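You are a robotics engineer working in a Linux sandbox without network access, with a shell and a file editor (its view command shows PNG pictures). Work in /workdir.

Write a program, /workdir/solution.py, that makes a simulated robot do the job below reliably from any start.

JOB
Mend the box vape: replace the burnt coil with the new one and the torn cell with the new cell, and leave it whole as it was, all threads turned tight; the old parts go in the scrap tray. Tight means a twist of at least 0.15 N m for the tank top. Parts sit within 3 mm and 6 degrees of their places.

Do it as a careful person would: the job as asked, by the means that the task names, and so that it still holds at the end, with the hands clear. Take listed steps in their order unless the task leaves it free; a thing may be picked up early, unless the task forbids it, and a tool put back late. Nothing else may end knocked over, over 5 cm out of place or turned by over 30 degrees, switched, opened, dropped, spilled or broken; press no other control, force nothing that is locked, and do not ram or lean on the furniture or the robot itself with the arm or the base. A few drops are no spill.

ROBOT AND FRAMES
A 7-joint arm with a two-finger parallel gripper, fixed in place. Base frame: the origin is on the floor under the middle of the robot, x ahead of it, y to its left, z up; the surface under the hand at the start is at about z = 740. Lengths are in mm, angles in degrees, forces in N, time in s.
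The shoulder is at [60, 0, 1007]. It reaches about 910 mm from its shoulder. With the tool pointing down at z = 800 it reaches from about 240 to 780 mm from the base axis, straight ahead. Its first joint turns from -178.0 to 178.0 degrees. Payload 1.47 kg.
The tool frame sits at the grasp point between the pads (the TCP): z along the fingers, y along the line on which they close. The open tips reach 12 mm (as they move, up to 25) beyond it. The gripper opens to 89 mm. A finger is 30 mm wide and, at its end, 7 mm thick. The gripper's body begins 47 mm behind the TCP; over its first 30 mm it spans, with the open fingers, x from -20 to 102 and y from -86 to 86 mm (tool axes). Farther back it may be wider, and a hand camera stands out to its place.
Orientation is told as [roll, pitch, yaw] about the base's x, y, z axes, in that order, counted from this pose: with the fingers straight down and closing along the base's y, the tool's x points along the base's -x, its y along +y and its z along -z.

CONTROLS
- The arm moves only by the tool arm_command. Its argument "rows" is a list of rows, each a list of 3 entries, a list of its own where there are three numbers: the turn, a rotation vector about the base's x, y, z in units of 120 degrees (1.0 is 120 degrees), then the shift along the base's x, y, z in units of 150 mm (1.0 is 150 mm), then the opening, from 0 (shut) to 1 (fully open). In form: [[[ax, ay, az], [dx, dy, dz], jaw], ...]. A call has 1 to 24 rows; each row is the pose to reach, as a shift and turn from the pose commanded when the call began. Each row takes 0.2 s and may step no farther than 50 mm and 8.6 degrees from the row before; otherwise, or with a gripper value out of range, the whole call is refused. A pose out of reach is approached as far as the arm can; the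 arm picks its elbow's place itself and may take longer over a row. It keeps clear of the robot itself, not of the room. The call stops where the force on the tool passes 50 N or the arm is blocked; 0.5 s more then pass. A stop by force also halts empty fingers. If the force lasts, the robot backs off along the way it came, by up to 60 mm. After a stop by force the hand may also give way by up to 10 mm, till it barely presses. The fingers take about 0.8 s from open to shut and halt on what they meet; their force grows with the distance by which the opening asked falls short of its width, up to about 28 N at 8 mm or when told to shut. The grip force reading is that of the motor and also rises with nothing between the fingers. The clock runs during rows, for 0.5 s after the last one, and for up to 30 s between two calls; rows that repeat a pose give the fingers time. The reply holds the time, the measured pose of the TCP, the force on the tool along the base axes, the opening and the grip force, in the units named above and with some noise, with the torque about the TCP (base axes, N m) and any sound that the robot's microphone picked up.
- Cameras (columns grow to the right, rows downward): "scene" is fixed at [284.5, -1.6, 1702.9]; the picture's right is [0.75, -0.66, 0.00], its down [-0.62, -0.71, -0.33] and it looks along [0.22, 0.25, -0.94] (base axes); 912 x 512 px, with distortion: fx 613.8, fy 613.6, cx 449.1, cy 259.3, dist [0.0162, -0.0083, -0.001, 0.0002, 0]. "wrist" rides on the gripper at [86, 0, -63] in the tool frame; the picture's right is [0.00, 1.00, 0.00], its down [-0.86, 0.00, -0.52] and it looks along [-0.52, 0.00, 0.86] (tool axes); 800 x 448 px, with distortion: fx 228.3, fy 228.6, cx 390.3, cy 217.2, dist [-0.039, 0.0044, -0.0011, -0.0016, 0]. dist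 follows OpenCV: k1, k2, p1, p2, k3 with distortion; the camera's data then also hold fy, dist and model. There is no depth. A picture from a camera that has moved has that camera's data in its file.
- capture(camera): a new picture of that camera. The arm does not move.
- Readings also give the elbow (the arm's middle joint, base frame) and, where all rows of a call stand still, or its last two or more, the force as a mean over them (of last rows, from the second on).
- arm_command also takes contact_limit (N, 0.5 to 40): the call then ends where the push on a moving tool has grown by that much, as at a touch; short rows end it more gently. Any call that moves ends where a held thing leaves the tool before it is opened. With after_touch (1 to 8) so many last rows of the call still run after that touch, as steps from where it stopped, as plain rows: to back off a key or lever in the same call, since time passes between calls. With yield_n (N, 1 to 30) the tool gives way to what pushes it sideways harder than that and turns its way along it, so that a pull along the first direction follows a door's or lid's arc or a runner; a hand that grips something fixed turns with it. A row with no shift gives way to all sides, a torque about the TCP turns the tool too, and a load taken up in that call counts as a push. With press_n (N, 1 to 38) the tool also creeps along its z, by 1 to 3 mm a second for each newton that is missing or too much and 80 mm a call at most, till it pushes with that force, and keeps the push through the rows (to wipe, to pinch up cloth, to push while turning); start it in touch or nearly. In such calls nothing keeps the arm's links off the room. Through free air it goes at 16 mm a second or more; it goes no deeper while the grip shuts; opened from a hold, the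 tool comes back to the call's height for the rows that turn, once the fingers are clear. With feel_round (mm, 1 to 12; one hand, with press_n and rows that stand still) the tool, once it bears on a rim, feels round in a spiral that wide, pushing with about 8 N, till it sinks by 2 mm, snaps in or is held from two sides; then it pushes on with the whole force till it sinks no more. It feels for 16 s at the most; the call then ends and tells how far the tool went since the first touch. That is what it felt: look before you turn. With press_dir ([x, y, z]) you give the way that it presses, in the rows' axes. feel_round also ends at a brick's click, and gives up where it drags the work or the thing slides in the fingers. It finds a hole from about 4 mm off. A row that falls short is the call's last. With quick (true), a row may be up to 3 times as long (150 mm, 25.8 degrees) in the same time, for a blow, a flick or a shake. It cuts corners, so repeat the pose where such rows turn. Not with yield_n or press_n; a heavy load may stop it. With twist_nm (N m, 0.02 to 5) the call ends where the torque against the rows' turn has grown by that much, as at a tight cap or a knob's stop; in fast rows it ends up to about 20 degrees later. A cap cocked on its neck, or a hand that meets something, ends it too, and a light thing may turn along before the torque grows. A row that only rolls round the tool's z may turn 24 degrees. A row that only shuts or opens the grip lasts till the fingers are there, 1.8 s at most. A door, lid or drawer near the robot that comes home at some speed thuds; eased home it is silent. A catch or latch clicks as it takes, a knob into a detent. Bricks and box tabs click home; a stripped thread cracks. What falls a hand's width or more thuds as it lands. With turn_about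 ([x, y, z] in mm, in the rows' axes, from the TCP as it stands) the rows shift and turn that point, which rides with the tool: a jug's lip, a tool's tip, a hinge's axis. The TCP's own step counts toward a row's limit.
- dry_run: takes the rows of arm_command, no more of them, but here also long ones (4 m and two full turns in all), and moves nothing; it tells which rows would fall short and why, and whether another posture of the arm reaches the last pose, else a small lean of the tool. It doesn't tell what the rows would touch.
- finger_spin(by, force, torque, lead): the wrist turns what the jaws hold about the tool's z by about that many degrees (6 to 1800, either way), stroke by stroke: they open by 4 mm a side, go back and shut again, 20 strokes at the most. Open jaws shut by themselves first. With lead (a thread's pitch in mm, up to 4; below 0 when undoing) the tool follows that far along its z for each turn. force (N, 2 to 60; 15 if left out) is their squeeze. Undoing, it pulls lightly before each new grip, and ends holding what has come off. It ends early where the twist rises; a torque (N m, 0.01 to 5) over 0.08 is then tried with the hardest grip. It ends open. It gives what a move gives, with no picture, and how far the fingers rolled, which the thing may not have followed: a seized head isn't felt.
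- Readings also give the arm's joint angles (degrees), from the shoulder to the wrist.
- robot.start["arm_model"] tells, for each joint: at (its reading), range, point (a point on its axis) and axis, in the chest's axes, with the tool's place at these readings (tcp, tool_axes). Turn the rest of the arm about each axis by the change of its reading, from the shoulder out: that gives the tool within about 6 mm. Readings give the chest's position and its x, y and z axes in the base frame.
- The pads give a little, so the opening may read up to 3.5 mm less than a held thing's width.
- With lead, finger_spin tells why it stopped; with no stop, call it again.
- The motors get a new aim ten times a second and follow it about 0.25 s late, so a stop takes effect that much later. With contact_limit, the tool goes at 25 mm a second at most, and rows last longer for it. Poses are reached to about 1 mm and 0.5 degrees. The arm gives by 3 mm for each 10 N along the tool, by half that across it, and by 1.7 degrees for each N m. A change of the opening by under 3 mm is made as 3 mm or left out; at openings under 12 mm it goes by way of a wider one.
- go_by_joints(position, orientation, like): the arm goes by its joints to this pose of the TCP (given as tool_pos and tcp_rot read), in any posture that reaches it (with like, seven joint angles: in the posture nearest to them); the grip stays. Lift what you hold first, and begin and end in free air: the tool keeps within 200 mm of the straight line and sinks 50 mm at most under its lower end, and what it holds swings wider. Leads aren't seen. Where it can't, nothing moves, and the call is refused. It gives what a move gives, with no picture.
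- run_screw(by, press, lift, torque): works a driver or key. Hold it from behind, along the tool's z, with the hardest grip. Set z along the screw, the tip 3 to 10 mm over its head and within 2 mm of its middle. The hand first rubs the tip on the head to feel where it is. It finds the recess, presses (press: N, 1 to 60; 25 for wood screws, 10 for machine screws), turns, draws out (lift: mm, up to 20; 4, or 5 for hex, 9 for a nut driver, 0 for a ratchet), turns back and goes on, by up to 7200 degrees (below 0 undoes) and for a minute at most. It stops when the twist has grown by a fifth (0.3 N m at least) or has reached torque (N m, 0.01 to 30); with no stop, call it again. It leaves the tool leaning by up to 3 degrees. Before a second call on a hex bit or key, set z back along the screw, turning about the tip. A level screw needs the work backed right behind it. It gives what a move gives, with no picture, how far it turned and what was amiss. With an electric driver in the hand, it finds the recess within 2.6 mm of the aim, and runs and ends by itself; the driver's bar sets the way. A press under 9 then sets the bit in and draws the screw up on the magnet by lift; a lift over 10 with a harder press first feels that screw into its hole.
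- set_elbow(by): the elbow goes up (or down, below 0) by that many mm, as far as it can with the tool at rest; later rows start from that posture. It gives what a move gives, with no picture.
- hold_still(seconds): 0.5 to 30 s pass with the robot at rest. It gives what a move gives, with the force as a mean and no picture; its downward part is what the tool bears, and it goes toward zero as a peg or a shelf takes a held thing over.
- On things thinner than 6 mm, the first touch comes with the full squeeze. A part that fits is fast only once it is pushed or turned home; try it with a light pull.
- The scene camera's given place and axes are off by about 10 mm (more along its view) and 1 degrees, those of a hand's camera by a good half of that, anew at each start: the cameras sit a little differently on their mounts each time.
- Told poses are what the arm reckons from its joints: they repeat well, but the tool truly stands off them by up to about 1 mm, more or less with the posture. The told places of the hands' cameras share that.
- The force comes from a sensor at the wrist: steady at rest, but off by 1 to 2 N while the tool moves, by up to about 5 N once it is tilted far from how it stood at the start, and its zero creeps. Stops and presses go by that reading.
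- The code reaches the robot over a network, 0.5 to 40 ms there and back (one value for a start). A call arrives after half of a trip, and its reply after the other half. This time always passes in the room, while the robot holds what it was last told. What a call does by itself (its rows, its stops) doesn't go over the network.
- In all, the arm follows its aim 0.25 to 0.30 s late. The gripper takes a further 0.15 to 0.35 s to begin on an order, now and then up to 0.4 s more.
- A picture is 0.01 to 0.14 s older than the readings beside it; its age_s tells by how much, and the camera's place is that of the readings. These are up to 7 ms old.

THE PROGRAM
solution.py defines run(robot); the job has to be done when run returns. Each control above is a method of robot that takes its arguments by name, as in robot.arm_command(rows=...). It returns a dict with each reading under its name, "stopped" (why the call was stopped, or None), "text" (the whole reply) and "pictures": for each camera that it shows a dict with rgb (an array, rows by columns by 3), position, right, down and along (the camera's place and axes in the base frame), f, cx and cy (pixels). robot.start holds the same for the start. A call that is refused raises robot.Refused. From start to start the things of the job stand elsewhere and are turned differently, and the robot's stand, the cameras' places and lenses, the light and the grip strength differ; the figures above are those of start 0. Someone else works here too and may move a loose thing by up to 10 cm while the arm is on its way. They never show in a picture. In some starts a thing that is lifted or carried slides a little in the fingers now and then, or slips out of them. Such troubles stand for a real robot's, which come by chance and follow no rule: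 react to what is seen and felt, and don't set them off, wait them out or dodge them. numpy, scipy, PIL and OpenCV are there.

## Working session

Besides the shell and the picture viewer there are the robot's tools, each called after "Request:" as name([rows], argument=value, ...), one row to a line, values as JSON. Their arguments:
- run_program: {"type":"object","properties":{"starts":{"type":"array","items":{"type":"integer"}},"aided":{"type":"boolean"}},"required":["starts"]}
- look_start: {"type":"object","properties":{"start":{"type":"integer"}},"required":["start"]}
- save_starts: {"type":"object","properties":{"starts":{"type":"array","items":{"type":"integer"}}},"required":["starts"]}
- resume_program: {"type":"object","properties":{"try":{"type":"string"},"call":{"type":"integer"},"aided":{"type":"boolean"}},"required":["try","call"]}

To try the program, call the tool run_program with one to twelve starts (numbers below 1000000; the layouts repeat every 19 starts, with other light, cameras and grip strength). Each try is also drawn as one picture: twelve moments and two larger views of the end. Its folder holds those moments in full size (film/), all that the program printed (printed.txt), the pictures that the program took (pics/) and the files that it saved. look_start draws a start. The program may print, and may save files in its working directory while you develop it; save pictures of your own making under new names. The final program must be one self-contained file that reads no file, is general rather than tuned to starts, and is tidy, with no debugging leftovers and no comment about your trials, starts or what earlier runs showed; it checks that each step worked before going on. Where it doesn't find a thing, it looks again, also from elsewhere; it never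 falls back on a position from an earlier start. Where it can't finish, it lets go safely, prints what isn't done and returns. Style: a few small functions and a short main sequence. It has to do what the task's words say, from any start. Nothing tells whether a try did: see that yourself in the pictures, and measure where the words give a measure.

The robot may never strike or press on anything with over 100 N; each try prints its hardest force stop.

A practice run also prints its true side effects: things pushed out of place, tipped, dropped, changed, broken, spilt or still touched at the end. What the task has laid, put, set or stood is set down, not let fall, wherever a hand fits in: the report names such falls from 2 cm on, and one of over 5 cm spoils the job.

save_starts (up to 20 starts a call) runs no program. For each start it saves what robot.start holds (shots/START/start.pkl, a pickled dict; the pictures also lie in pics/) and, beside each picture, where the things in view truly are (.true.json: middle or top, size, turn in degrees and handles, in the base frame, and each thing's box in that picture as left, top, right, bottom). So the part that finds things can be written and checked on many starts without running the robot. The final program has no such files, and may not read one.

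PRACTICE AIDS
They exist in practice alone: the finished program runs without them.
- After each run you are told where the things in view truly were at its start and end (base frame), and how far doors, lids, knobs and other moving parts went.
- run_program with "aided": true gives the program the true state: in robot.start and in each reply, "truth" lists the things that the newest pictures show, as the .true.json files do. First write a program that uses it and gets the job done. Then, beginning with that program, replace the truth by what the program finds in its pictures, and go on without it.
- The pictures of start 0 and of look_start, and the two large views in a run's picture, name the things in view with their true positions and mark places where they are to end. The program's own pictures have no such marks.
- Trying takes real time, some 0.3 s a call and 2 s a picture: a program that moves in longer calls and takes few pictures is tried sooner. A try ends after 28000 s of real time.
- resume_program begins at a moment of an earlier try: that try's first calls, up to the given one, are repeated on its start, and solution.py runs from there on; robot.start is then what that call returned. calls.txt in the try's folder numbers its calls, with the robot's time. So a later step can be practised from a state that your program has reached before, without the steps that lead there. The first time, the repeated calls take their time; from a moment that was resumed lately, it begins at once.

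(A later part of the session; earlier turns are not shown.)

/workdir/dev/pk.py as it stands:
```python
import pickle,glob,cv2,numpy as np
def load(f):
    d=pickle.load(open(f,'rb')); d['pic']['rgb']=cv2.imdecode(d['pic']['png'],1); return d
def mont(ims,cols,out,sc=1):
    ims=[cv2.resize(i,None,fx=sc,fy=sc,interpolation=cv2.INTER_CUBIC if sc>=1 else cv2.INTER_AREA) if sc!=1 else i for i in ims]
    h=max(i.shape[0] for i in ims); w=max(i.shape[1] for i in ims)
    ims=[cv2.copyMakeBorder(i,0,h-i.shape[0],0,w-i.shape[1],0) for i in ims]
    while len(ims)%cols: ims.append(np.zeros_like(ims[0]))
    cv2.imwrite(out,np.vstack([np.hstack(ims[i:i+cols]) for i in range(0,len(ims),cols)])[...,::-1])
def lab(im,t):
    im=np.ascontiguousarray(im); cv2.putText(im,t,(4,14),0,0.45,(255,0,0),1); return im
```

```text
truly, at the end (base frame, mm): tank glass middle [570.0, 142.0, 845.0], turned -90.0 degrees; tank top middle [570.0, 142.0, 853.0], turned 1.0 degrees; drip tip middle [570.0, 142.0, 878.0], turned 1.0 degrees; cell cap middle [570.0, 106.0, 831.0], turned -91.0 degrees; torn cell middle [559.0, -44.0, 776.0], turned -87.0 degrees; scrap top [560.0, -65.0, 744.0], turned -90.0 degrees; box vape middle [570.0, 124.0, 790.0], turned -90.0 degrees; vape leaflet middle [800.0, 137.0, 873.0], turned -76.0 degrees; scrap tray middle [560.0, -65.0, 750.0], turned -90.0 degrees; spares holder middle [540.0, 295.0, 753.0], turned -90.0 degrees; thumb nut middle [550.0, -240.0, 747.0], turned -90.0 degrees; thumb nut middle [610.0, -240.0, 747.0], turned -90.0 degrees; thumb nut middle [670.0, -240.0, 747.0], turned -90.0 degrees
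take tank top
  lift [ 0.1  0.4 -0.6]
put tank top [480. 135.]
yaw -24.0 clear 14.4
  touch 1.0
take tank glass
put tank glass [440.  65.]
yaw 88.0 clear 15.0
  touch 0.10000000000002274
take burnt coil
put burnt coil [560. -87.]
yaw 91.0 clear -5.5
  touch -0.20000000000004547
pick new coil
yaw 58.0 clear 7.0
seat new coil
  probe 0 0 6.8
  probe 1.5 0 0.6
pick tank glass
yaw 88.0 clear 15.0
seat tank glass
  probe 0 0 0.0
pick tank top
yaw -14.0 clear 14.0
seat tank top
  probe 0 0 0.5
  tight 1094.6 4 0.32
take cell cap
   #214 t=255.1 held off cell cap [ 1.7 -0.5 18.4]
   #220 t=259.1 MOVED new coil [570.0, 143.0, 837.0] -> [575.0, 142.0, 838.0] tilt 4 yaw 100.0 101.0 w 27.6 tcp [575.7 107.6 849.9]
   #220 t=259.1 MOVED tank glass [571.0, 142.0, 845.0] -> [576.0, 142.0, 846.0] tilt 4 yaw -89.0 -90.0 w 27.6 tcp [575.7 107.6 849.9]
   #220 t=259.1 MOVED tank top [570.0, 142.0, 853.0] -> [576.0, 142.0, 854.0] tilt 4 yaw 0.0 1.0 w 27.6 tcp [575.7 107.6 849.9]
   #229 t=266.3 heard: pop
  pop 4 [-8.6  0.  -5.1]
   #230 t=268.1 MOVED new coil [575.0, 142.0, 838.0] -> [570.0, 142.0, 837.0] tilt 1 yaw 101.0 100.0 w 27.6 tcp [572.5 106.8 860.3]
   #230 t=268.1 MOVED tank glass [576.0, 142.0, 846.0] -> [571.0, 142.0, 845.0] tilt 1 yaw -90.0 -90.0 w 27.6 tcp [572.5 106.8 860.3]
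   #230 t=268.1 MOVED tank top [576.0, 142.0, 854.0] -> [571.0, 142.0, 853.0] tilt 1 yaw 1.0 1.0 w 27.6 tcp [572.5 106.8 860.3]
put cell cap [490. 115.]
yaw 43.0 clear 8.4
  touch 0.0
take torn cell
put torn cell [560. -43.]
yaw 86.0 clear 15.0
  touch 0.5
pick new cell
yaw 82.0 clear 15.0
seat new cell
  probe 0 0 -0.6
pick cell cap
yaw 43.0 clear 9.1
seat cell cap
  probe 0 0 0.5
   #319 t=363.7 heard: snap
  press [-2.  -1.3 11.1] [571.3 107.2 865.7]

start 14: the program ran to its end; ended at 395 s after 369 calls; force stops 0; side effects: vp cell is still touched; picture: runs/026_start14/film.png
truly, at the start (base frame, mm): new coil middle [624.0, 295.0, 752.0], turned 30.0 degrees; tank glass middle [570.0, 243.0, 845.0], turned -90.0 degrees; new cell middle [489.0, 555.0, 772.0], turned -50.0 degrees; tank top middle [570.0, 243.0, 853.0], turned -90.0 degrees; drip tip middle [570.0, 243.0, 878.0], turned -90.0 degrees; cell cap middle [570.0, 207.0, 831.0], turned -90.0 degrees; scrap top [560.0, 35.0, 744.0], turned -90.0 degrees; thumb nut middle [490.0, -140.0, 747.0], turned -90.0 degrees; scrap tray middle [560.0, 35.0, 750.0], turned -90.0 degrees; thumb nut middle [550.0, -140.0, 747.0], turned -90.0 degrees; bearing bar middle [535.0, -210.0, 747.0], turned -90.0 degrees; thumb nut middle [610.0, -140.0, 747.0], turned -90.0 degrees; box vape middle [570.0, 225.0, 790.0], turned -90.0 degrees
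truly, at the end (base frame, mm): tank glass middle [570.0, 243.0, 845.0], turned -112.0 degrees; new cell middle [572.0, 229.0, 885.0], turned 1.0 degrees; tank top middle [570.0, 243.0, 853.0], turned -10.0 degrees; drip tip middle [632.0, 156.0, 747.0], turned 104.0 degrees; cell cap middle [490.0, 215.0, 750.0], turned 165.0 degrees; torn cell middle [560.0, 57.0, 776.0], turned -87.0 degrees; box vape middle [570.0, 225.0, 790.0], turned -91.0 degrees; vape leaflet middle [780.0, 184.0, 873.0], turned -95.0 degrees; scrap tray middle [560.0, 35.0, 750.0], turned -90.0 degrees; spares holder middle [540.0, 395.0, 753.0], turned -90.0 degrees; thumb nut middle [610.0, -140.0, 747.0], turned -90.0 degrees; thumb nut middle [670.0, -140.0, 747.0], turned -90.0 degrees

   #221 t=250.5 MOVED tank glass [570.0, 244.0, 845.0] -> [575.0, 243.0, 846.0] tilt 3 yaw -89.0 -111.0 w 27.6 tcp [575.2 207.5 849.7]
   #221 t=250.5 MOVED tank top [570.0, 243.0, 853.0] -> [576.0, 243.0, 854.0] tilt 3 yaw -11.0 -10.0 w 27.6 tcp [575.2 207.5 849.7]
   #229 t=256.4 heard: pop
  pop 4 [-7.2 -1.2 -5. ]
   #230 t=258.0 MOVED tank glass [575.0, 243.0, 846.0] -> [570.0, 243.0, 845.0] tilt 1 yaw -111.0 -111.0 w 27.6 tcp [572.5 206.2 859.1]
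   #230 t=258.0 MOVED tank top [576.0, 243.0, 854.0] -> [571.0, 243.0, 853.0] tilt 1 yaw -10.0 -10.0 w 27.6 tcp [572.5 206.2 859.1]
   #231 t=259.3 MOVED new coil [575.0, 243.0, 838.0] -> [569.0, 243.0, 837.0] tilt 0 yaw -52.0 -53.0 w 27.6 tcp [569.3 207.  879.6]
put cell cap [490. 215.]
yaw -6.0 clear 11.2
  touch -0.7000000000000455
take torn cell
put torn cell [560.  57.]
yaw 86.0 clear 15.0
  touch -0.2999999999999545
pick new cell
yaw 89.0 clear 15.0
seat new cell
   #273 t=308.4 heard: pop
   #273 t=308.4 SLID new cell [ 0.1  0.3 43.5] -> [-20.1   0.7  35.6] tilt 53 w 17.9 tcp [569.1 207.7 937.5]
   #273 t=308.4 MOVED new coil [569.0, 243.0, 837.0] -> [576.0, 239.0, 840.0] tilt 5 yaw -53.0 -56.0 w 17.9 tcp [569.1 207.7 937.5]
   #273 t=308.4 MOVED tank glass [570.0, 243.0, 845.0] -> [576.0, 239.0, 848.0] tilt 5 yaw -111.0 -112.0 w 17.9 tcp [569.1 207.7 937.5]
   #273 t=308.4 MOVED tank top [571.0, 243.0, 853.0] -> [577.0, 238.0, 856.0] tilt 5 yaw -10.0 -10.0 w 17.9 tcp [569.1 207.7 937.5]
   #275 t=309.3 heard: thud
   #275 t=309.3 SLID new cell [-20.1   0.7  35.6] -> [-24.5   0.6  22.2] tilt 88 w 17.7 tcp [572.2 205.4 905.1]
   #275 t=309.3 MOVED new coil [576.0, 239.0, 840.0] -> [571.0, 242.0, 837.0] tilt 1 yaw -56.0 -54.0 w 17.7 tcp [572.2 205.4 905.1]
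   #275 t=309.3 MOVED tank top [577.0, 238.0, 856.0] -> [572.0, 242.0, 853.0] tilt 1 yaw -10.0 -10.0 w 17.7 tcp [572.2 205.4 905.1]
   #276 t=310.3 MOVED tank glass [576.0, 239.0, 848.0] -> [569.0, 243.0, 845.0] tilt 1 yaw -112.0 -112.0 w 17.7 tcp [570.2 206.3 903.6]
  probe 0 0 55.8
  probe 1.5 0 55.6
  probe 1.5 60 55.5
  probe 1.5 120 55.4
   #299 t=330.7 SLID new cell [-24.5   0.6  22.2] -> [-24.3  -0.4  19.9] tilt 90 w 17.7 tcp [568.4 206.6 901.8]
  probe 1.5 180 54.3
  probe 1.5 240 54.9
  probe 1.5 300 54.3
  probe 3 0 54.3
  probe 3 30 54.2
  probe 3 60 54.1
  probe 3 90 54.3
  probe 3 120 54.0
  probe 3 150 53.8
  probe 3 180 54.2
  probe 3 210 53.9
  probe 3 240 54.0
  probe 3 270 53.7
  probe 3 300 53.8
  probe 3 330 53.6
TROUBLE not seated

start 15: the program ran to its end; ended at 361 s after 314 calls; force stops 0; side effects: none; picture: runs/026_start15/film.png
truly, at the start (base frame, mm): new coil middle [514.0, 380.0, 752.0], turned -148.0 degrees; tank glass middle [620.0, 193.0, 845.0], turned -90.0 degrees; new cell middle [597.0, 434.0, 772.0], turned -14.0 degrees; tank top middle [620.0, 193.0, 853.0], turned -90.0 degrees; drip tip middle [620.0, 193.0, 878.0], turned -90.0 degrees; cell cap middle [620.0, 157.0, 831.0], turned -90.0 degrees; scrap top [610.0, -15.0, 744.0], turned -90.0 degrees; spares holder middle [590.0, 345.0, 753.0], turned -90.0 degrees; box vape middle [620.0, 175.0, 790.0], turned -90.0 degrees
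truly, at the end (base frame, mm): tank glass middle [620.0, 193.0, 845.0], turned -91.0 degrees; tank top middle [620.0, 193.0, 853.0], turned -12.0 degrees; drip tip middle [620.0, 193.0, 878.0], turned -12.0 degrees; cell cap middle [620.0, 157.0, 831.0], turned -90.0 degrees; burnt coil middle [610.0, -37.0, 756.0], turned -92.0 degrees; torn cell middle [610.0, 6.0, 776.0], turned -85.0 degrees; scrap top [610.0, -15.0, 744.0], turned -90.0 degrees; box vape middle [620.0, 175.0, 790.0], turned -90.0 degrees; vape leaflet middle [832.0, 148.0, 873.0], turned -79.0 degrees; scrap tray middle [610.0, -15.0, 750.0], turned -90.0 degrees; spares holder middle [590.0, 345.0, 753.0], turned -90.0 degrees; thumb nut middle [600.0, -190.0, 747.0], turned -90.0 degrees; thumb nut middle [660.0, -190.0, 747.0], turned -90.0 degrees; thumb nut middle [540.0, -190.0, 747.0], turned -90.0 degrees; thumb nut middle [720.0, -190.0, 747.0], turned -90.0 degrees
take tank top
  lift [-0.2 -0.2 -0.4]
put tank top [540. 165.]
yaw -13.0 clear 12.6
  touch -0.7000000000000455
take tank glass
put tank glass [520.  95.]
yaw 90.0 clear 15.0
  touch 0.5
take burnt coil
put burnt coil [610. -37.]
yaw 87.0 clear -5.5
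  touch 0.20000000000004547
pick new coil
yaw 86.0 clear 15.0
seat new coil
  probe 0 0 0.4
pick tank glass
yaw 90.0 clear 15.0
seat tank glass
  probe 0 0 0.2
pick tank top
yaw -13.0 clear 12.1
seat tank top
  probe 0 0 -0.2
  tight 1114.2 4 0.3
take cell cap
   #210 t=246.2 MOVED tank glass [619.0, 193.0, 845.0] -> [624.0, 193.0, 846.0] tilt 2 yaw -89.0 -91.0 w 27.5 tcp [624.1 156.9 850.7]
   #211 t=247.0 MOVED tank top [620.0, 193.0, 853.0] -> [625.0, 193.0, 854.0] tilt 3 yaw -13.0 -12.0 w 27.5 tcp [624.8 157.2 850.9]
   #213 t=248.5 MOVED new coil [621.0, 193.0, 837.0] -> [626.0, 193.0, 838.0] tilt 4 yaw -145.0 -138.0 w 27.5 tcp [626.7 157.1 851. ]
   #220 t=253.9 heard: pop
  pop 4 [-9.1 -1.5 -3.5]
   #221 t=255.7 MOVED new coil [626.0, 193.0, 838.0] -> [620.0, 192.0, 837.0] tilt 0 yaw -138.0 -139.0 w 27.5 tcp [621.5 157.3 859.6]
   #221 t=255.7 MOVED tank top [625.0, 193.0, 854.0] -> [620.0, 193.0, 853.0] tilt 0 yaw -12.0 -12.0 w 27.5 tcp [621.5 157.3 859.6]
put cell cap [540. 165.]
yaw -13.0 clear 8.0
  touch 1.0
take torn cell
put torn cell [610.   7.]
yaw 91.0 clear 15.0
  touch 0.7999999999999545
pick new cell
yaw 86.0 clear 15.0
seat new cell
  probe 0 0 0.5
pick cell cap
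yaw -13.0 clear 7.5
seat cell cap
  probe 0 0 -0.1
   #310 t=356.3 heard: snap
  press [-2.1 -2.7 13.3] [621.8 156.5 864.8]

start 17: the program ran to its end; ended at 360 s after 319 calls; force stops 0; side effects: none; picture: runs/026_start17/film.png
truly, at the start (base frame, mm): new coil middle [325.0, 446.0, 752.0], turned 32.0 degrees; tank glass middle [479.0, 469.0, 845.0], turned -45.0 degrees; new cell middle [284.0, 513.0, 772.0], turned 48.0 degrees; tank top middle [479.0, 469.0, 853.0], turned -45.0 degrees; drip tip middle [479.0, 469.0, 878.0], turned -45.0 degrees; cell cap middle [504.0, 443.0, 831.0], turned -45.0 degrees; scrap top [619.0, 315.0, 744.0], turned -45.0 degrees; spares holder middle [350.0, 555.0, 753.0], turned -45.0 degrees
truly, at the end (base frame, mm): tank glass middle [478.0, 469.0, 845.0], turned -46.0 degrees; tank top middle [478.0, 469.0, 853.0], turned 31.0 degrees; drip tip middle [478.0, 469.0, 878.0], turned 31.0 degrees; cell cap middle [504.0, 444.0, 831.0], turned -42.0 degrees; burnt coil middle [633.0, 299.0, 756.0], turned -45.0 degrees; torn cell middle [603.0, 330.0, 776.0], turned -45.0 degrees; box vape middle [491.0, 456.0, 790.0], turned -45.0 degrees; scrap tray middle [619.0, 315.0, 750.0], turned -45.0 degrees; vape leaflet middle [663.0, 627.0, 873.0], turned -65.0 degrees; spares holder middle [350.0, 555.0, 753.0], turned -45.0 degrees; thumb nut middle [735.0, 184.0, 747.0], turned -45.0 degrees; thumb nut middle [778.0, 226.0, 747.0], turned -45.0 degrees; thumb nut middle [693.0, 142.0, 747.0], turned -45.0 degrees; thumb nut middle [820.0, 269.0, 747.0], turned -45.0 degrees
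take tank top
  lift [ 0.3  0.1 -0.3]
put tank top [431.72792206 396.27207794]
yaw 73.0 clear 14.0
  touch 1.2999999999999545
take tank glass
put tank glass [481.72792206 336.27207794]
yaw 135.0 clear 15.0
  touch 0.20000000000004547
take burnt coil
put burnt coil [634.55634919 299.44365081]
yaw 135.0 clear -5.5
  touch -0.7999999999999545
pick new coil
yaw 134.0 clear 15.0
seat new coil
  probe 0 0 0.3
pick tank glass
yaw 135.0 clear 15.0
seat tank glass
  probe 0 0 -0.1
pick tank top
yaw 72.0 clear 14.4
seat tank top
  probe 0 0 0.8
  tight 1120.5 5 0.3
take cell cap
   #213 t=248.7 MOVED tank top [479.0, 469.0, 853.0] -> [483.0, 474.0, 854.0] tilt 4 yaw 30.0 31.0 w 27.6 tcp [509.7 448.  850.3]
   #214 t=249.5 MOVED new coil [478.0, 469.0, 837.0] -> [483.0, 473.0, 838.0] tilt 4 yaw 33.0 31.0 w 27.6 tcp [509.9 448.2 850.2]
   #219 t=253.3 heard: pop
  pop 4 [-5.7 -6.  -4.8]
   #220 t=254.9 MOVED new coil [483.0, 473.0, 838.0] -> [479.0, 468.0, 837.0] tilt 0 yaw 31.0 32.0 w 27.6 tcp [505.5 445.3 859.1]
   #220 t=254.9 MOVED tank top [483.0, 474.0, 854.0] -> [479.0, 469.0, 853.0] tilt 0 yaw 31.0 31.0 w 27.6 tcp [505.5 445.3 859.1]
put cell cap [431.72792206 396.27207794]
yaw 73.0 clear 12.9
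  touch 0.0
take torn cell
put torn cell [603.44365081 330.55634919]
yaw 139.0 clear 15.0
  touch 0.0
pick new cell
yaw 141.0 clear 15.0
seat new cell
  probe 0 0 0.2
pick cell cap
yaw 73.0 clear 12.9
seat cell cap
  probe 0 0 0.2
   #315 t=354.1 heard: snap
  press [-3.3 -2.1 21. ] [507.4 446.1 866.2]

start 18: the program ran to its end; ended at 417 s after 356 calls; force stops 0; side effects: none; picture: runs/026_start18/film.png
truly, at the start (base frame, mm): new coil middle [397.0, 248.0, 752.0], turned 50.0 degrees; tank glass middle [570.0, 93.0, 845.0], turned -90.0 degrees; new cell middle [501.0, 22.0, 772.0], turned 92.0 degrees; tank top middle [570.0, 93.0, 853.0], turned -90.0 degrees; drip tip middle [570.0, 93.0, 878.0], turned -90.0 degrees; cell cap middle [570.0, 57.0, 831.0], turned -90.0 degrees; scrap top [560.0, -115.0, 744.0], turned -90.0 degrees; spares holder middle [540.0, 245.0, 753.0], turned -90.0 degrees; box vape middle [570.0, 75.0, 790.0], turned -90.0 degrees
truly, at the end (base frame, mm): tank glass middle [570.0, 93.0, 845.0], turned -87.0 degrees; tank top middle [570.0, 93.0, 853.0], turned 18.0 degrees; drip tip middle [570.0, 93.0, 878.0], turned 18.0 degrees; cell cap middle [570.0, 57.0, 831.0], turned -90.0 degrees; burnt coil middle [561.0, -138.0, 756.0], turned -93.0 degrees; torn cell middle [561.0, -92.0, 776.0], turned -90.0 degrees; scrap top [560.0, -115.0, 744.0], turned -90.0 degrees; box vape middle [570.0, 75.0, 790.0], turned -90.0 degrees; vape leaflet middle [796.0, 14.0, 873.0], turned -78.0 degrees; scrap tray middle [560.0, -115.0, 750.0], turned -90.0 degrees; spares holder middle [540.0, 245.0, 753.0], turned -90.0 degrees; thumb nut middle [550.0, -290.0, 747.0], turned -90.0 degrees; thumb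 nut middle [610.0, -290.0, 747.0], turned -90.0 degrees; thumb nut middle [490.0, -290.0, 747.0], turned -90.0 degrees; thumb nut middle [670.0, -290.0, 747.0], turned -90.0 degrees
take tank top
  lift [ 0.3 -0.6 -1.1]
put tank top [490.  95.]
yaw -29.0 clear 10.9
  touch -0.7000000000000455
take tank glass
put tank glass [430.  45.]
yaw 176.0 clear 14.1
  touch -0.39999999999997726
take burnt coil
put burnt coil [ 560. -137.]
yaw 86.0 clear -5.5
  touch -0.20000000000004547
pick new coil
yaw 82.0 clear 15.0
seat new coil
  probe 0 0 4.8
pick tank glass
yaw 176.0 clear 14.1
   #132 t=163.1 MOVED tank glass [432.0, 45.0, 755.0] -> [389.0, 92.0, 755.0] tilt 0 yaw -4.0 -3.0 w 43.6 tcp [432.4  45.  804.9]
yaw 173.0 clear 15.0
seat tank glass
  probe 0 0 2.7
  probe 1.5 0 2.5
  probe 1.5 60 2.4
  probe 1.5 120 2.4
  probe 1.5 180 2.3
  probe 1.5 240 -0.6
pick tank top
yaw -29.0 clear 10.1
seat tank top
  probe 0 0 -0.7
  tight 1120.5 4 0.32
take cell cap
   #248 t=300.9 MOVED tank top [570.0, 93.0, 853.0] -> [575.0, 93.0, 854.0] tilt 3 yaw 17.0 18.0 w 27.6 tcp [573.6  56.8 849.4]
   #249 t=301.7 MOVED new coil [570.0, 92.0, 837.0] -> [575.0, 93.0, 838.0] tilt 4 yaw 57.0 59.0 w 27.6 tcp [574.9  56.8 849.8]
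   #249 t=301.7 MOVED tank glass [571.0, 93.0, 845.0] -> [576.0, 93.0, 846.0] tilt 4 yaw -86.0 -87.0 w 27.6 tcp [574.9  56.8 849.8]
   #256 t=307.3 heard: pop
  pop 3 [-8.9 -0.1 -5.5]
   #257 t=308.9 MOVED tank glass [576.0, 93.0, 846.0] -> [571.0, 93.0, 845.0] tilt 1 yaw -87.0 -86.0 w 27.6 tcp [571.9  57.4 859.3]
   #258 t=310.3 MOVED new coil [575.0, 93.0, 838.0] -> [569.0, 93.0, 837.0] tilt 0 yaw 59.0 59.0 w 27.6 tcp [569.9  56.9 879.8]
   #258 t=310.3 MOVED tank top [575.0, 93.0, 854.0] -> [570.0, 93.0, 853.0] tilt 0 yaw 18.0 19.0 w 27.6 tcp [569.9  56.9 879.8]
put cell cap [480.  85.]
yaw -20.0 clear 8.4
   #260 t=314.2 SLID cell cap [-0.3 -1.4 17.9] -> [ 0.   0.9 17.4] tilt 0 w 27.6 tcp [570.6  56.2 930.4]
  touch -0.10000000000002274
take torn cell
put torn cell [560. -93.]
yaw 91.0 clear 15.0
  touch -0.39999999999997726
pick new cell
yaw 63.0 clear 14.7
seat new cell
  probe 0 0 -0.5
pick cell cap
yaw -20.0 clear 13.2
seat cell cap
  probe 0 0 -0.3
   #352 t=412.4 heard: snap
  press [-4.7  0.2 16.3] [571.3  56.9 863.7]
```

```bash
cd /workdir/dev; python - <<'EOF'
import pickle
for s,a,b,n in ((6,88,99,'burnt coil'),(10,112,123,'new coil'),(14,267,275,'new cell'),(7,102,108,'new coil'),(18,128,134,'tank glass')):
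    T=pickle.load(open(f'../runs/026_start{s}/trace.pkl','rb'))
    print('start',s)
    for t in T:
        if a<=t[0]<=b and t[1]!='capture': print(' ',t[0],t[2],t[3],t[4],t[5],t[8].get(n))
EOF
python -c "
from pk import *
fs=sorted(glob.glob('../runs/026_start6/v*trouble*.pkl')+glob.glob('../runs/026_start10/v*trouble*.pkl'))
mont([lab(load(f)['pic']['rgb'][::(1 if 'scene' in f else -1),::(1 if 'scene' in f else -1)],f[-30:]) for f in fs],2,'/tmp/a.png')
"
```

```text
start 6
  89 111.3 [570.2, 92.9, 860.3] [0.1, -0.4, 89.7] 27.2 ([570.0, 93.0, 837.0], 0, -89.0)
  90 112.8 [570.1, 92.9, 860.3] [0.1, -0.4, 89.9] 12.8 ([570.0, 93.0, 837.0], 0, -89.0)
  92 114.0 [570.3, 93.0, 873.0] [0.0, -0.4, 89.9] 12.8 ([570.0, 93.0, 850.0], 0, -89.0)
  93 115.1 [570.2, 92.3, 930.3] [0.0, -0.4, 89.8] 12.8 ([570.0, 92.0, 907.0], 0, -89.0)
  94 116.7 [559.4, -133.4, 928.7] [0.0, -0.2, 86.3] 0.0 ([545.0, -271.0, 760.0], 126, 71.0)
  96 118.1 [559.8, -136.2, 789.7] [0.1, -0.2, 86.4] 0.0 None
  97 119.8 [559.7, -137.1, 789.6] [0.0, -0.2, 86.4] 0.0 None
start 10
  113 134.2 [657.5, 269.7, 775.7] [-0.1, 0.0, -87.5] 12.9 ([657.0, 270.0, 752.0], 0, -120.0)
  115 136.4 [657.6, 270.0, 930.0] [-0.1, 0.0, -87.5] 12.9 ([657.0, 270.0, 906.0], 0, -120.0)
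  116 137.5 [657.6, 269.7, 929.8] [0.1, 0.1, -153.6] 0.0 ([681.0, 281.0, 747.0], 90, -66.0)
  117 141.1 [669.7, 193.6, 929.8] [0.1, -0.2, 90.2] 0.0 ([681.0, 281.0, 747.0], 90, -66.0)
  119 143.0 [670.1, 192.1, 875.3] [0.0, 0.3, 89.8] 0.0 ([681.0, 281.0, 747.0], 90, -66.0)
  120 144.0 [670.2, 193.0, 874.3] [-0.1, -0.2, 89.8] 0.0 ([681.0, 281.0, 747.0], 90, -66.0)
  121 145.7 [670.3, 193.0, 874.4] [-0.1, -0.2, 89.8] 0.0 ([681.0, 281.0, 747.0], 90, -66.0)
start 14
  268 302.9 [489.1, 555.1, 816.4] [-0.1, 0.0, 88.5] 31.5 ([489.0, 555.0, 772.0], 0, -50.0)
  270 304.2 [489.2, 555.1, 816.5] [-0.2, 0.0, 88.5] 17.9 ([489.0, 555.0, 773.0], 1, -50.0)
  272 305.8 [488.3, 554.5, 937.6] [-0.2, -0.1, 88.5] 17.9 ([488.0, 555.0, 894.0], 0, -50.0)
  273 308.4 [569.1, 207.7, 937.5] [0.3, -0.3, 90.5] 17.9 ([568.0, 228.0, 902.0], 53, -19.0)
  275 309.3 [572.2, 205.4, 905.1] [-0.4, -0.2, 89.5] 17.7 ([572.0, 230.0, 883.0], 88, -2.0)
start 7
  102 121.8 [488.5, 77.2, 930.6] [0.2, 0.3, 89.3] 26.9 ([394.0, 144.0, 752.0], 0, 48.0)
  103 123.2 [488.9, 77.1, 929.9] [0.3, 0.2, 160.2] 26.9 ([394.0, 144.0, 752.0], 0, 48.0)
  104 124.5 [393.2, 143.9, 930.0] [-0.1, 0.0, 159.6] 26.9 ([394.0, 144.0, 752.0], 0, 48.0)
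  106 126.1 [394.8, 143.6, 799.5] [-0.1, 0.0, 160.1] 26.9 ([344.0, 128.0, 752.0], 0, 46.0)
  107 127.0 [394.2, 144.4, 798.4] [-0.2, 0.0, 160.0] 26.9 ([344.0, 128.0, 752.0], 0, 46.0)
  108 128.0 [393.7, 144.2, 799.6] [0.2, -0.4, 160.6] 26.9 ([344.0, 128.0, 752.0], 0, 46.0)
start 18
  128 158.6 [569.3, 93.1, 929.5] [-0.4, 0.1, 90.2] 43.6 ([432.0, 45.0, 755.0], 0, -4.0)
  129 160.0 [569.2, 92.6, 929.5] [-0.3, 0.2, 176.1] 43.6 ([432.0, 45.0, 755.0], 0, -4.0)
  130 161.5 [432.1, 45.2, 929.9] [0.2, 0.0, 175.5] 43.6 ([432.0, 45.0, 755.0], 0, -4.0)
  132 163.1 [432.4, 45.0, 804.9] [-0.1, 0.0, 176.0] 43.6 ([389.0, 92.0, 755.0], 0, -3.0)
  133 164.1 [431.2, 44.9, 804.8] [-0.1, 0.0, 176.1] 43.6 ([389.0, 92.0, 755.0], 0, -3.0)
  134 165.1 [432.5, 45.3, 805.7] [-0.1, 0.0, 176.1] 43.6 ([389.0, 92.0, 755.0], 0, -3.0)
```

View /tmp/a.png

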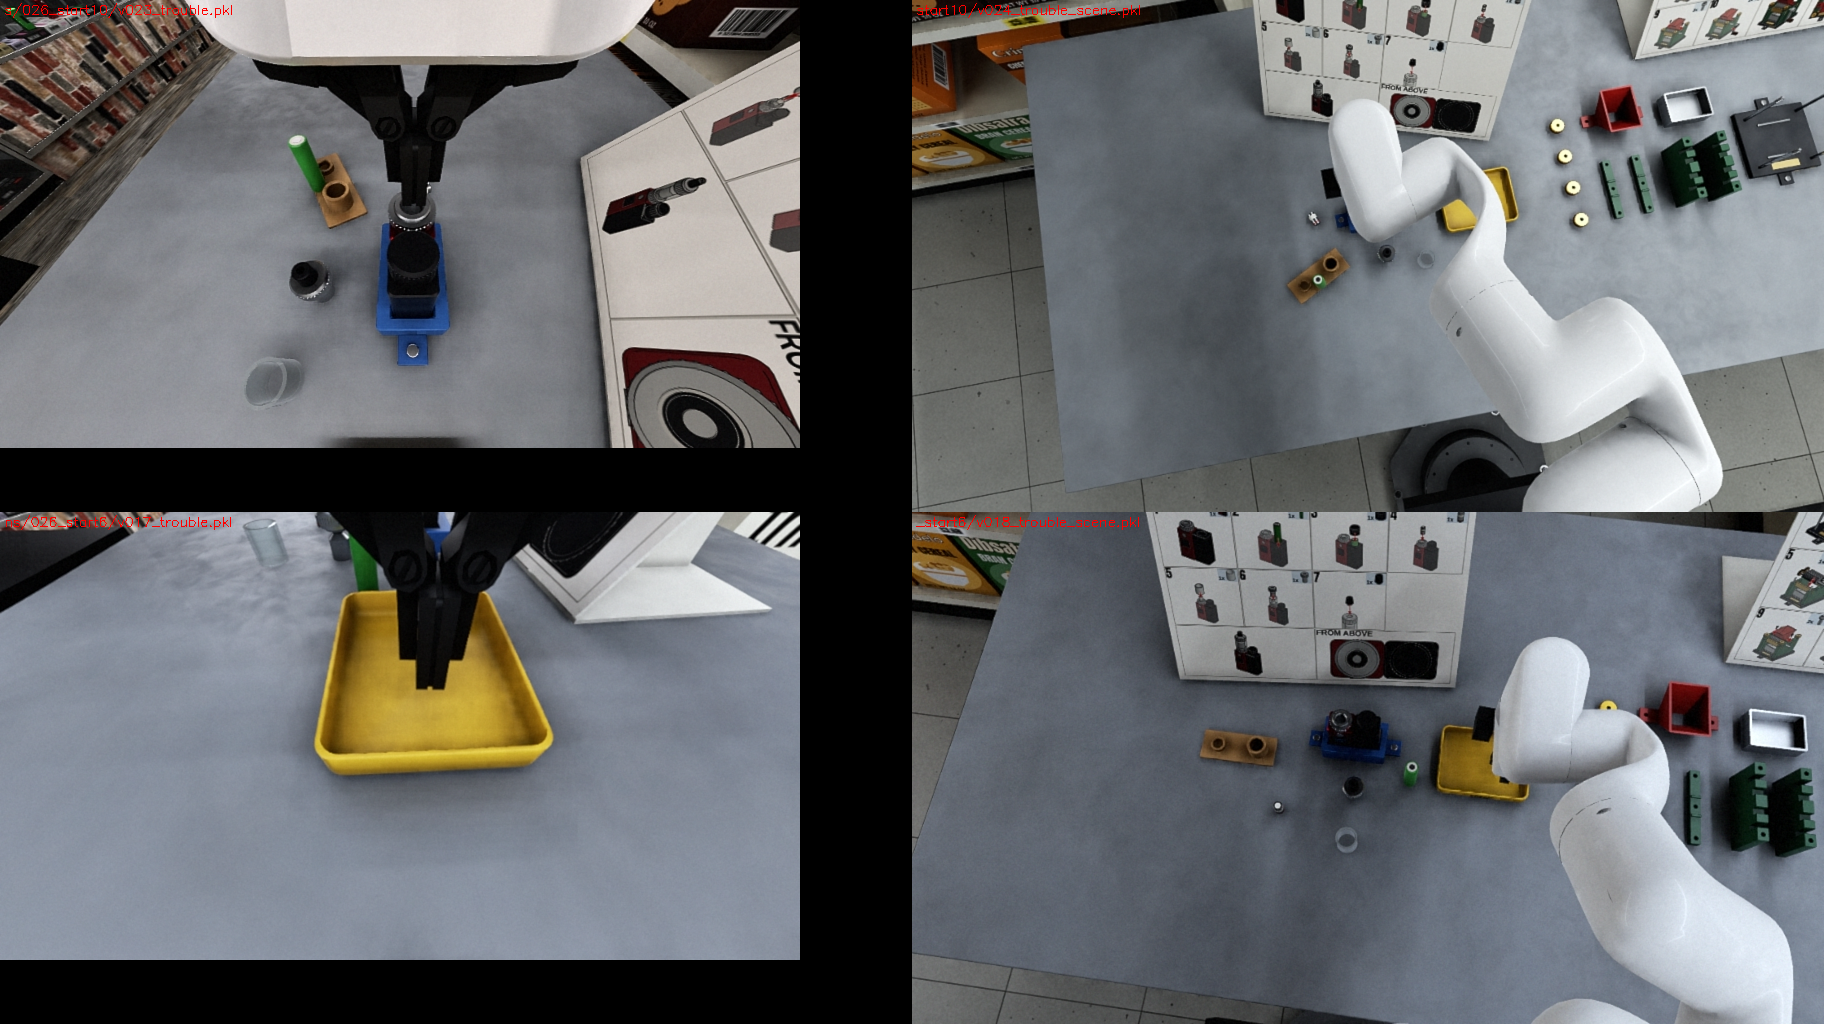

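```bash
cd /workdir/dev; python - <<'EOF'
from pk import *
d=load('../runs/026_start3/v003_survey.pkl')
for n,t in d['truth'].items(): print(n,t.get('centre'),t.get('size'),t.get('foot_top_z'))
ims=[]
for s in (3,4,7,11,12,13,15,17):
    for tag in ('hover_new_coil','hover_tank_glass','hover_tank_top','hover_new_cell','hover_cell_cap'):
        f=sorted(glob.glob(f'../runs/026_start{s}/v*_{tag}.pkl'))[-1]
        ims.append(load(f)['pic']['rgb'][::-1,::-1][165:265,365:455])
ims=[ims[i*5+j] for j in range(5) for i in range(8)]
mont(ims,8,'/tmp/a.png',2.5)
EOF
```

```text
new coil [516.0, -172.0, 752.0] [13.0, 13.0, 24.0] [740.0, 764.0]
tank glass [620.0, -157.0, 845.0] [30.0, 30.0, 30.0] [830.0, 860.0]
new cell [701.0, 76.0, 772.0] [18.0, 18.0, 65.0] [740.0, 805.0]
tank top [620.0, -157.0, 853.0] [30.0, 30.0, 40.0] [833.0, 873.0]
drip tip [620.0, -157.0, 878.0] [16.0, 16.0, 19.0] [868.0, 887.0]
cell cap [620.0, -193.0, 831.0] [28.0, 28.0, 21.0] [820.0, 841.0]
scrap None [124.0, 94.0] None
box vape [620.0, -175.0, 790.0] [72.0, 30.0, 85.0] [748.0, 833.0]
spares holder [590.0, -5.0, 753.0] [110.0, 45.0, 27.0] [740.0, 767.0]
vape leaflet [775.0, -274.0, 873.0] [420.0, 193.0, 265.0] [740.0, 1005.0]
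scrap tray [610.0, -365.0, 750.0] [130.0, 100.0, 20.0] [740.0, 760.0]
thumb nut [720.0, -540.0, 747.0] [25.0, 25.0, 14.0] [740.0, 754.0]
```

View /tmp/a.png

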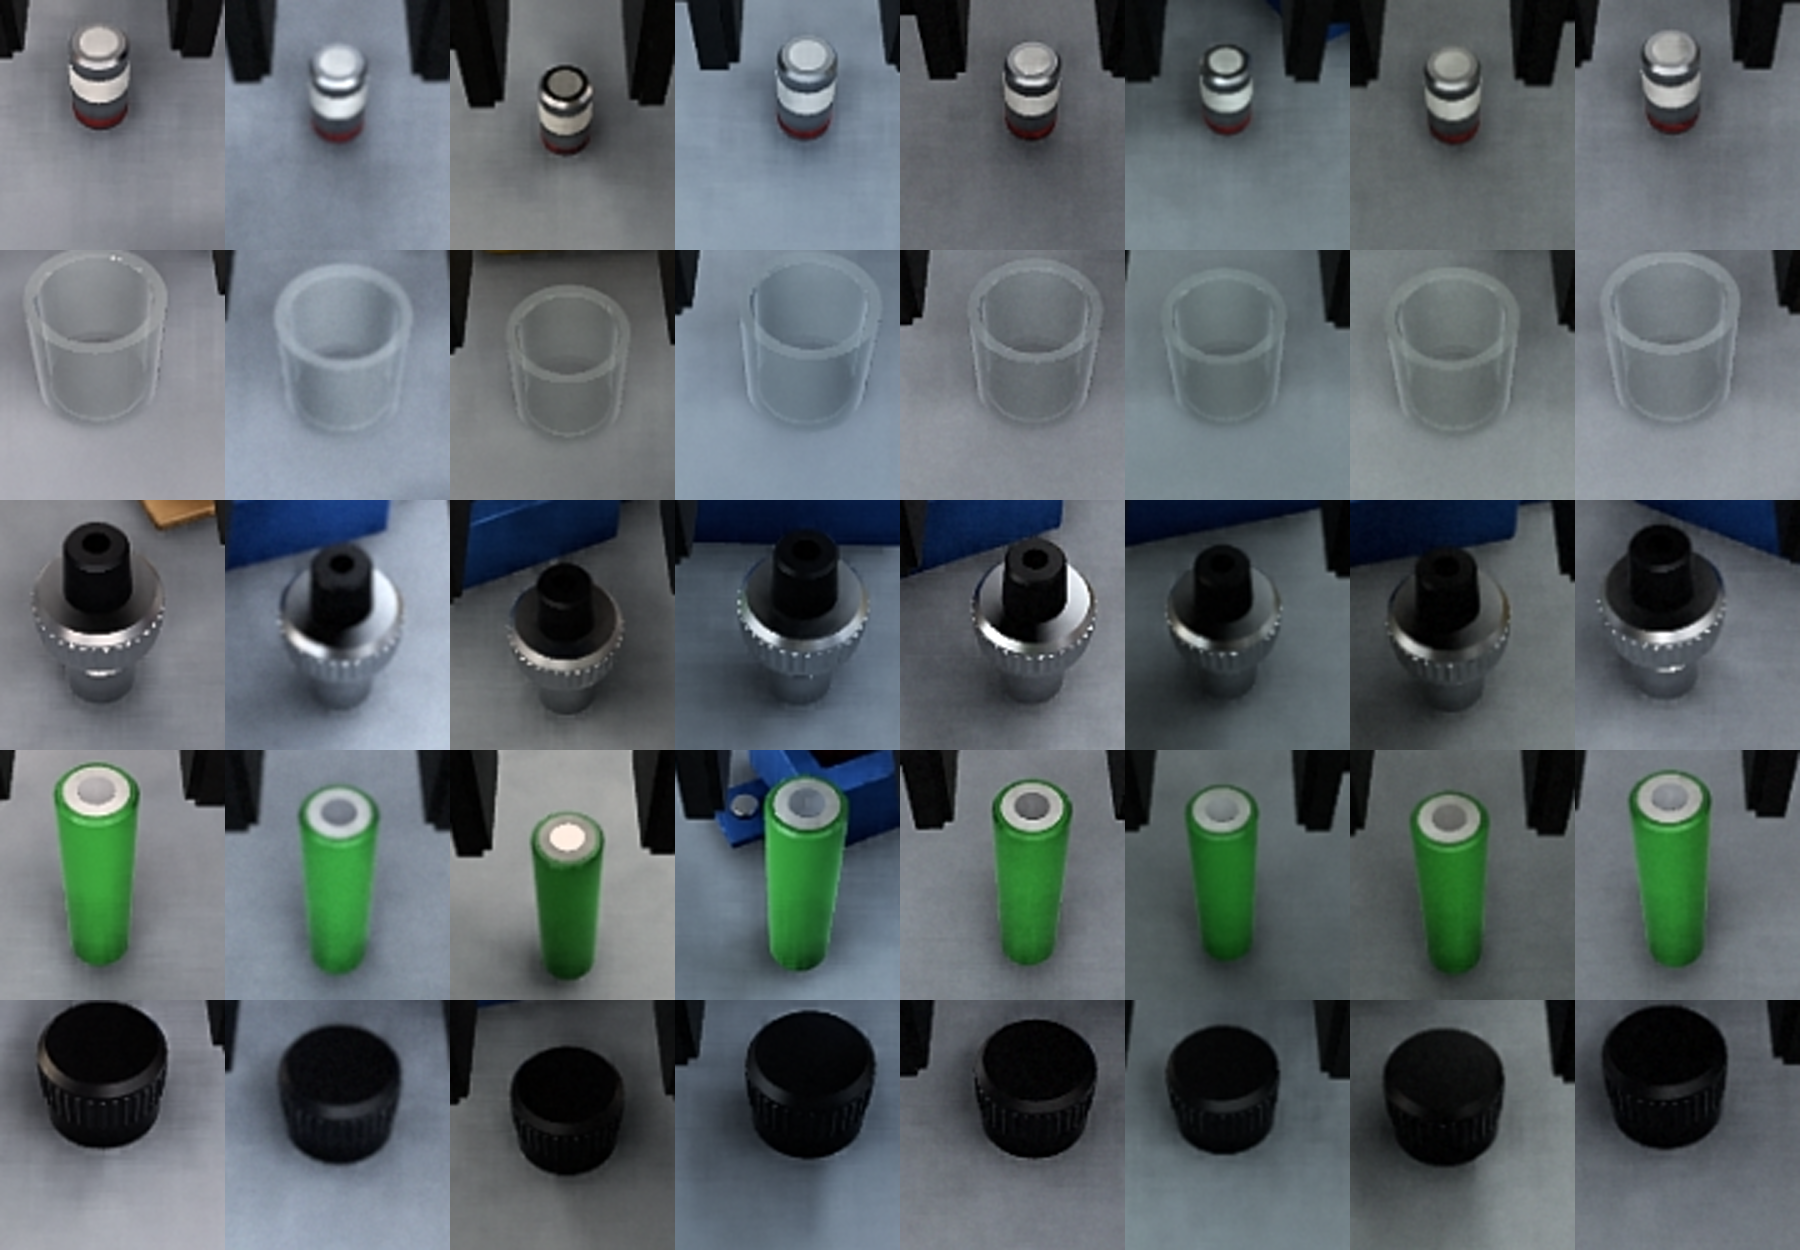

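```bash
cd /workdir/dev; python - <<'EOF'
import pickle,glob,numpy as np
print({tuple(np.round(pickle.load(open(f,'rb')).get('chest position',[0,0,0]),-1)) for f in glob.glob('../shots/*/start.pkl')})
s=pickle.load(open('../shots/3/start.pkl','rb')); print([ (j['point'],j['axis'],j['range']) for j in s['arm_model']['joints']] if 'joints' in s['arm_model'] else s['arm_model'])
from pk import *
ims=[]
for s in (3,13):
    for f in sorted(glob.glob(f'../runs/026_start{s}/v*_survey.pkl')): ims.append(load(f)['pic']['rgb'][::-1,::-1][150:360,330:490])
mont(ims,4,'/tmp/a.png',2.8)
EOF
```

```text
{(np.float64(0.0), np.float64(0.0), np.float64(1010.0))}
{'at': [-94.58, -54.87, 43.61, 113.82, 36.36, 107.97, 127.01], 'range': [[-175.0, 175.0], [-116.0, 118.0], [-175.0, 175.0], [-3.0, 181.0], [-175.0, 175.0], [-95.0, 178.0], [-175.0, 175.0]], 'point': [[60.0, 0.0, 0.0], [60.0, 0.0, 0.0], [79.1, 238.9, 168.6], [113.5, 214.2, 199.7], [334.5, -3.0, 365.0], [334.5, -3.0, 365.0], [380.3, -63.8, 268.0]], 'axis': [[0.0, 0.0, 1.0], [0.9968, -0.0799, 0.0], [0.0653, 0.8152, 0.5755], [0.7535, 0.3378, -0.564], [0.5721, -0.7597, 0.3093], [0.7989, 0.6015, -0.0003], [0.0002, -0.0008, -1.0]], 'slides': [False, False, False, False, False, False, False], 'tcp': [380.3, -63.9, 118.2], 'tool_axes': [[-1.0, 0.0006, -0.0002], [0.0006, 1.0, -0.0008], [0.0002, -0.0008, -1.0]]}
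```

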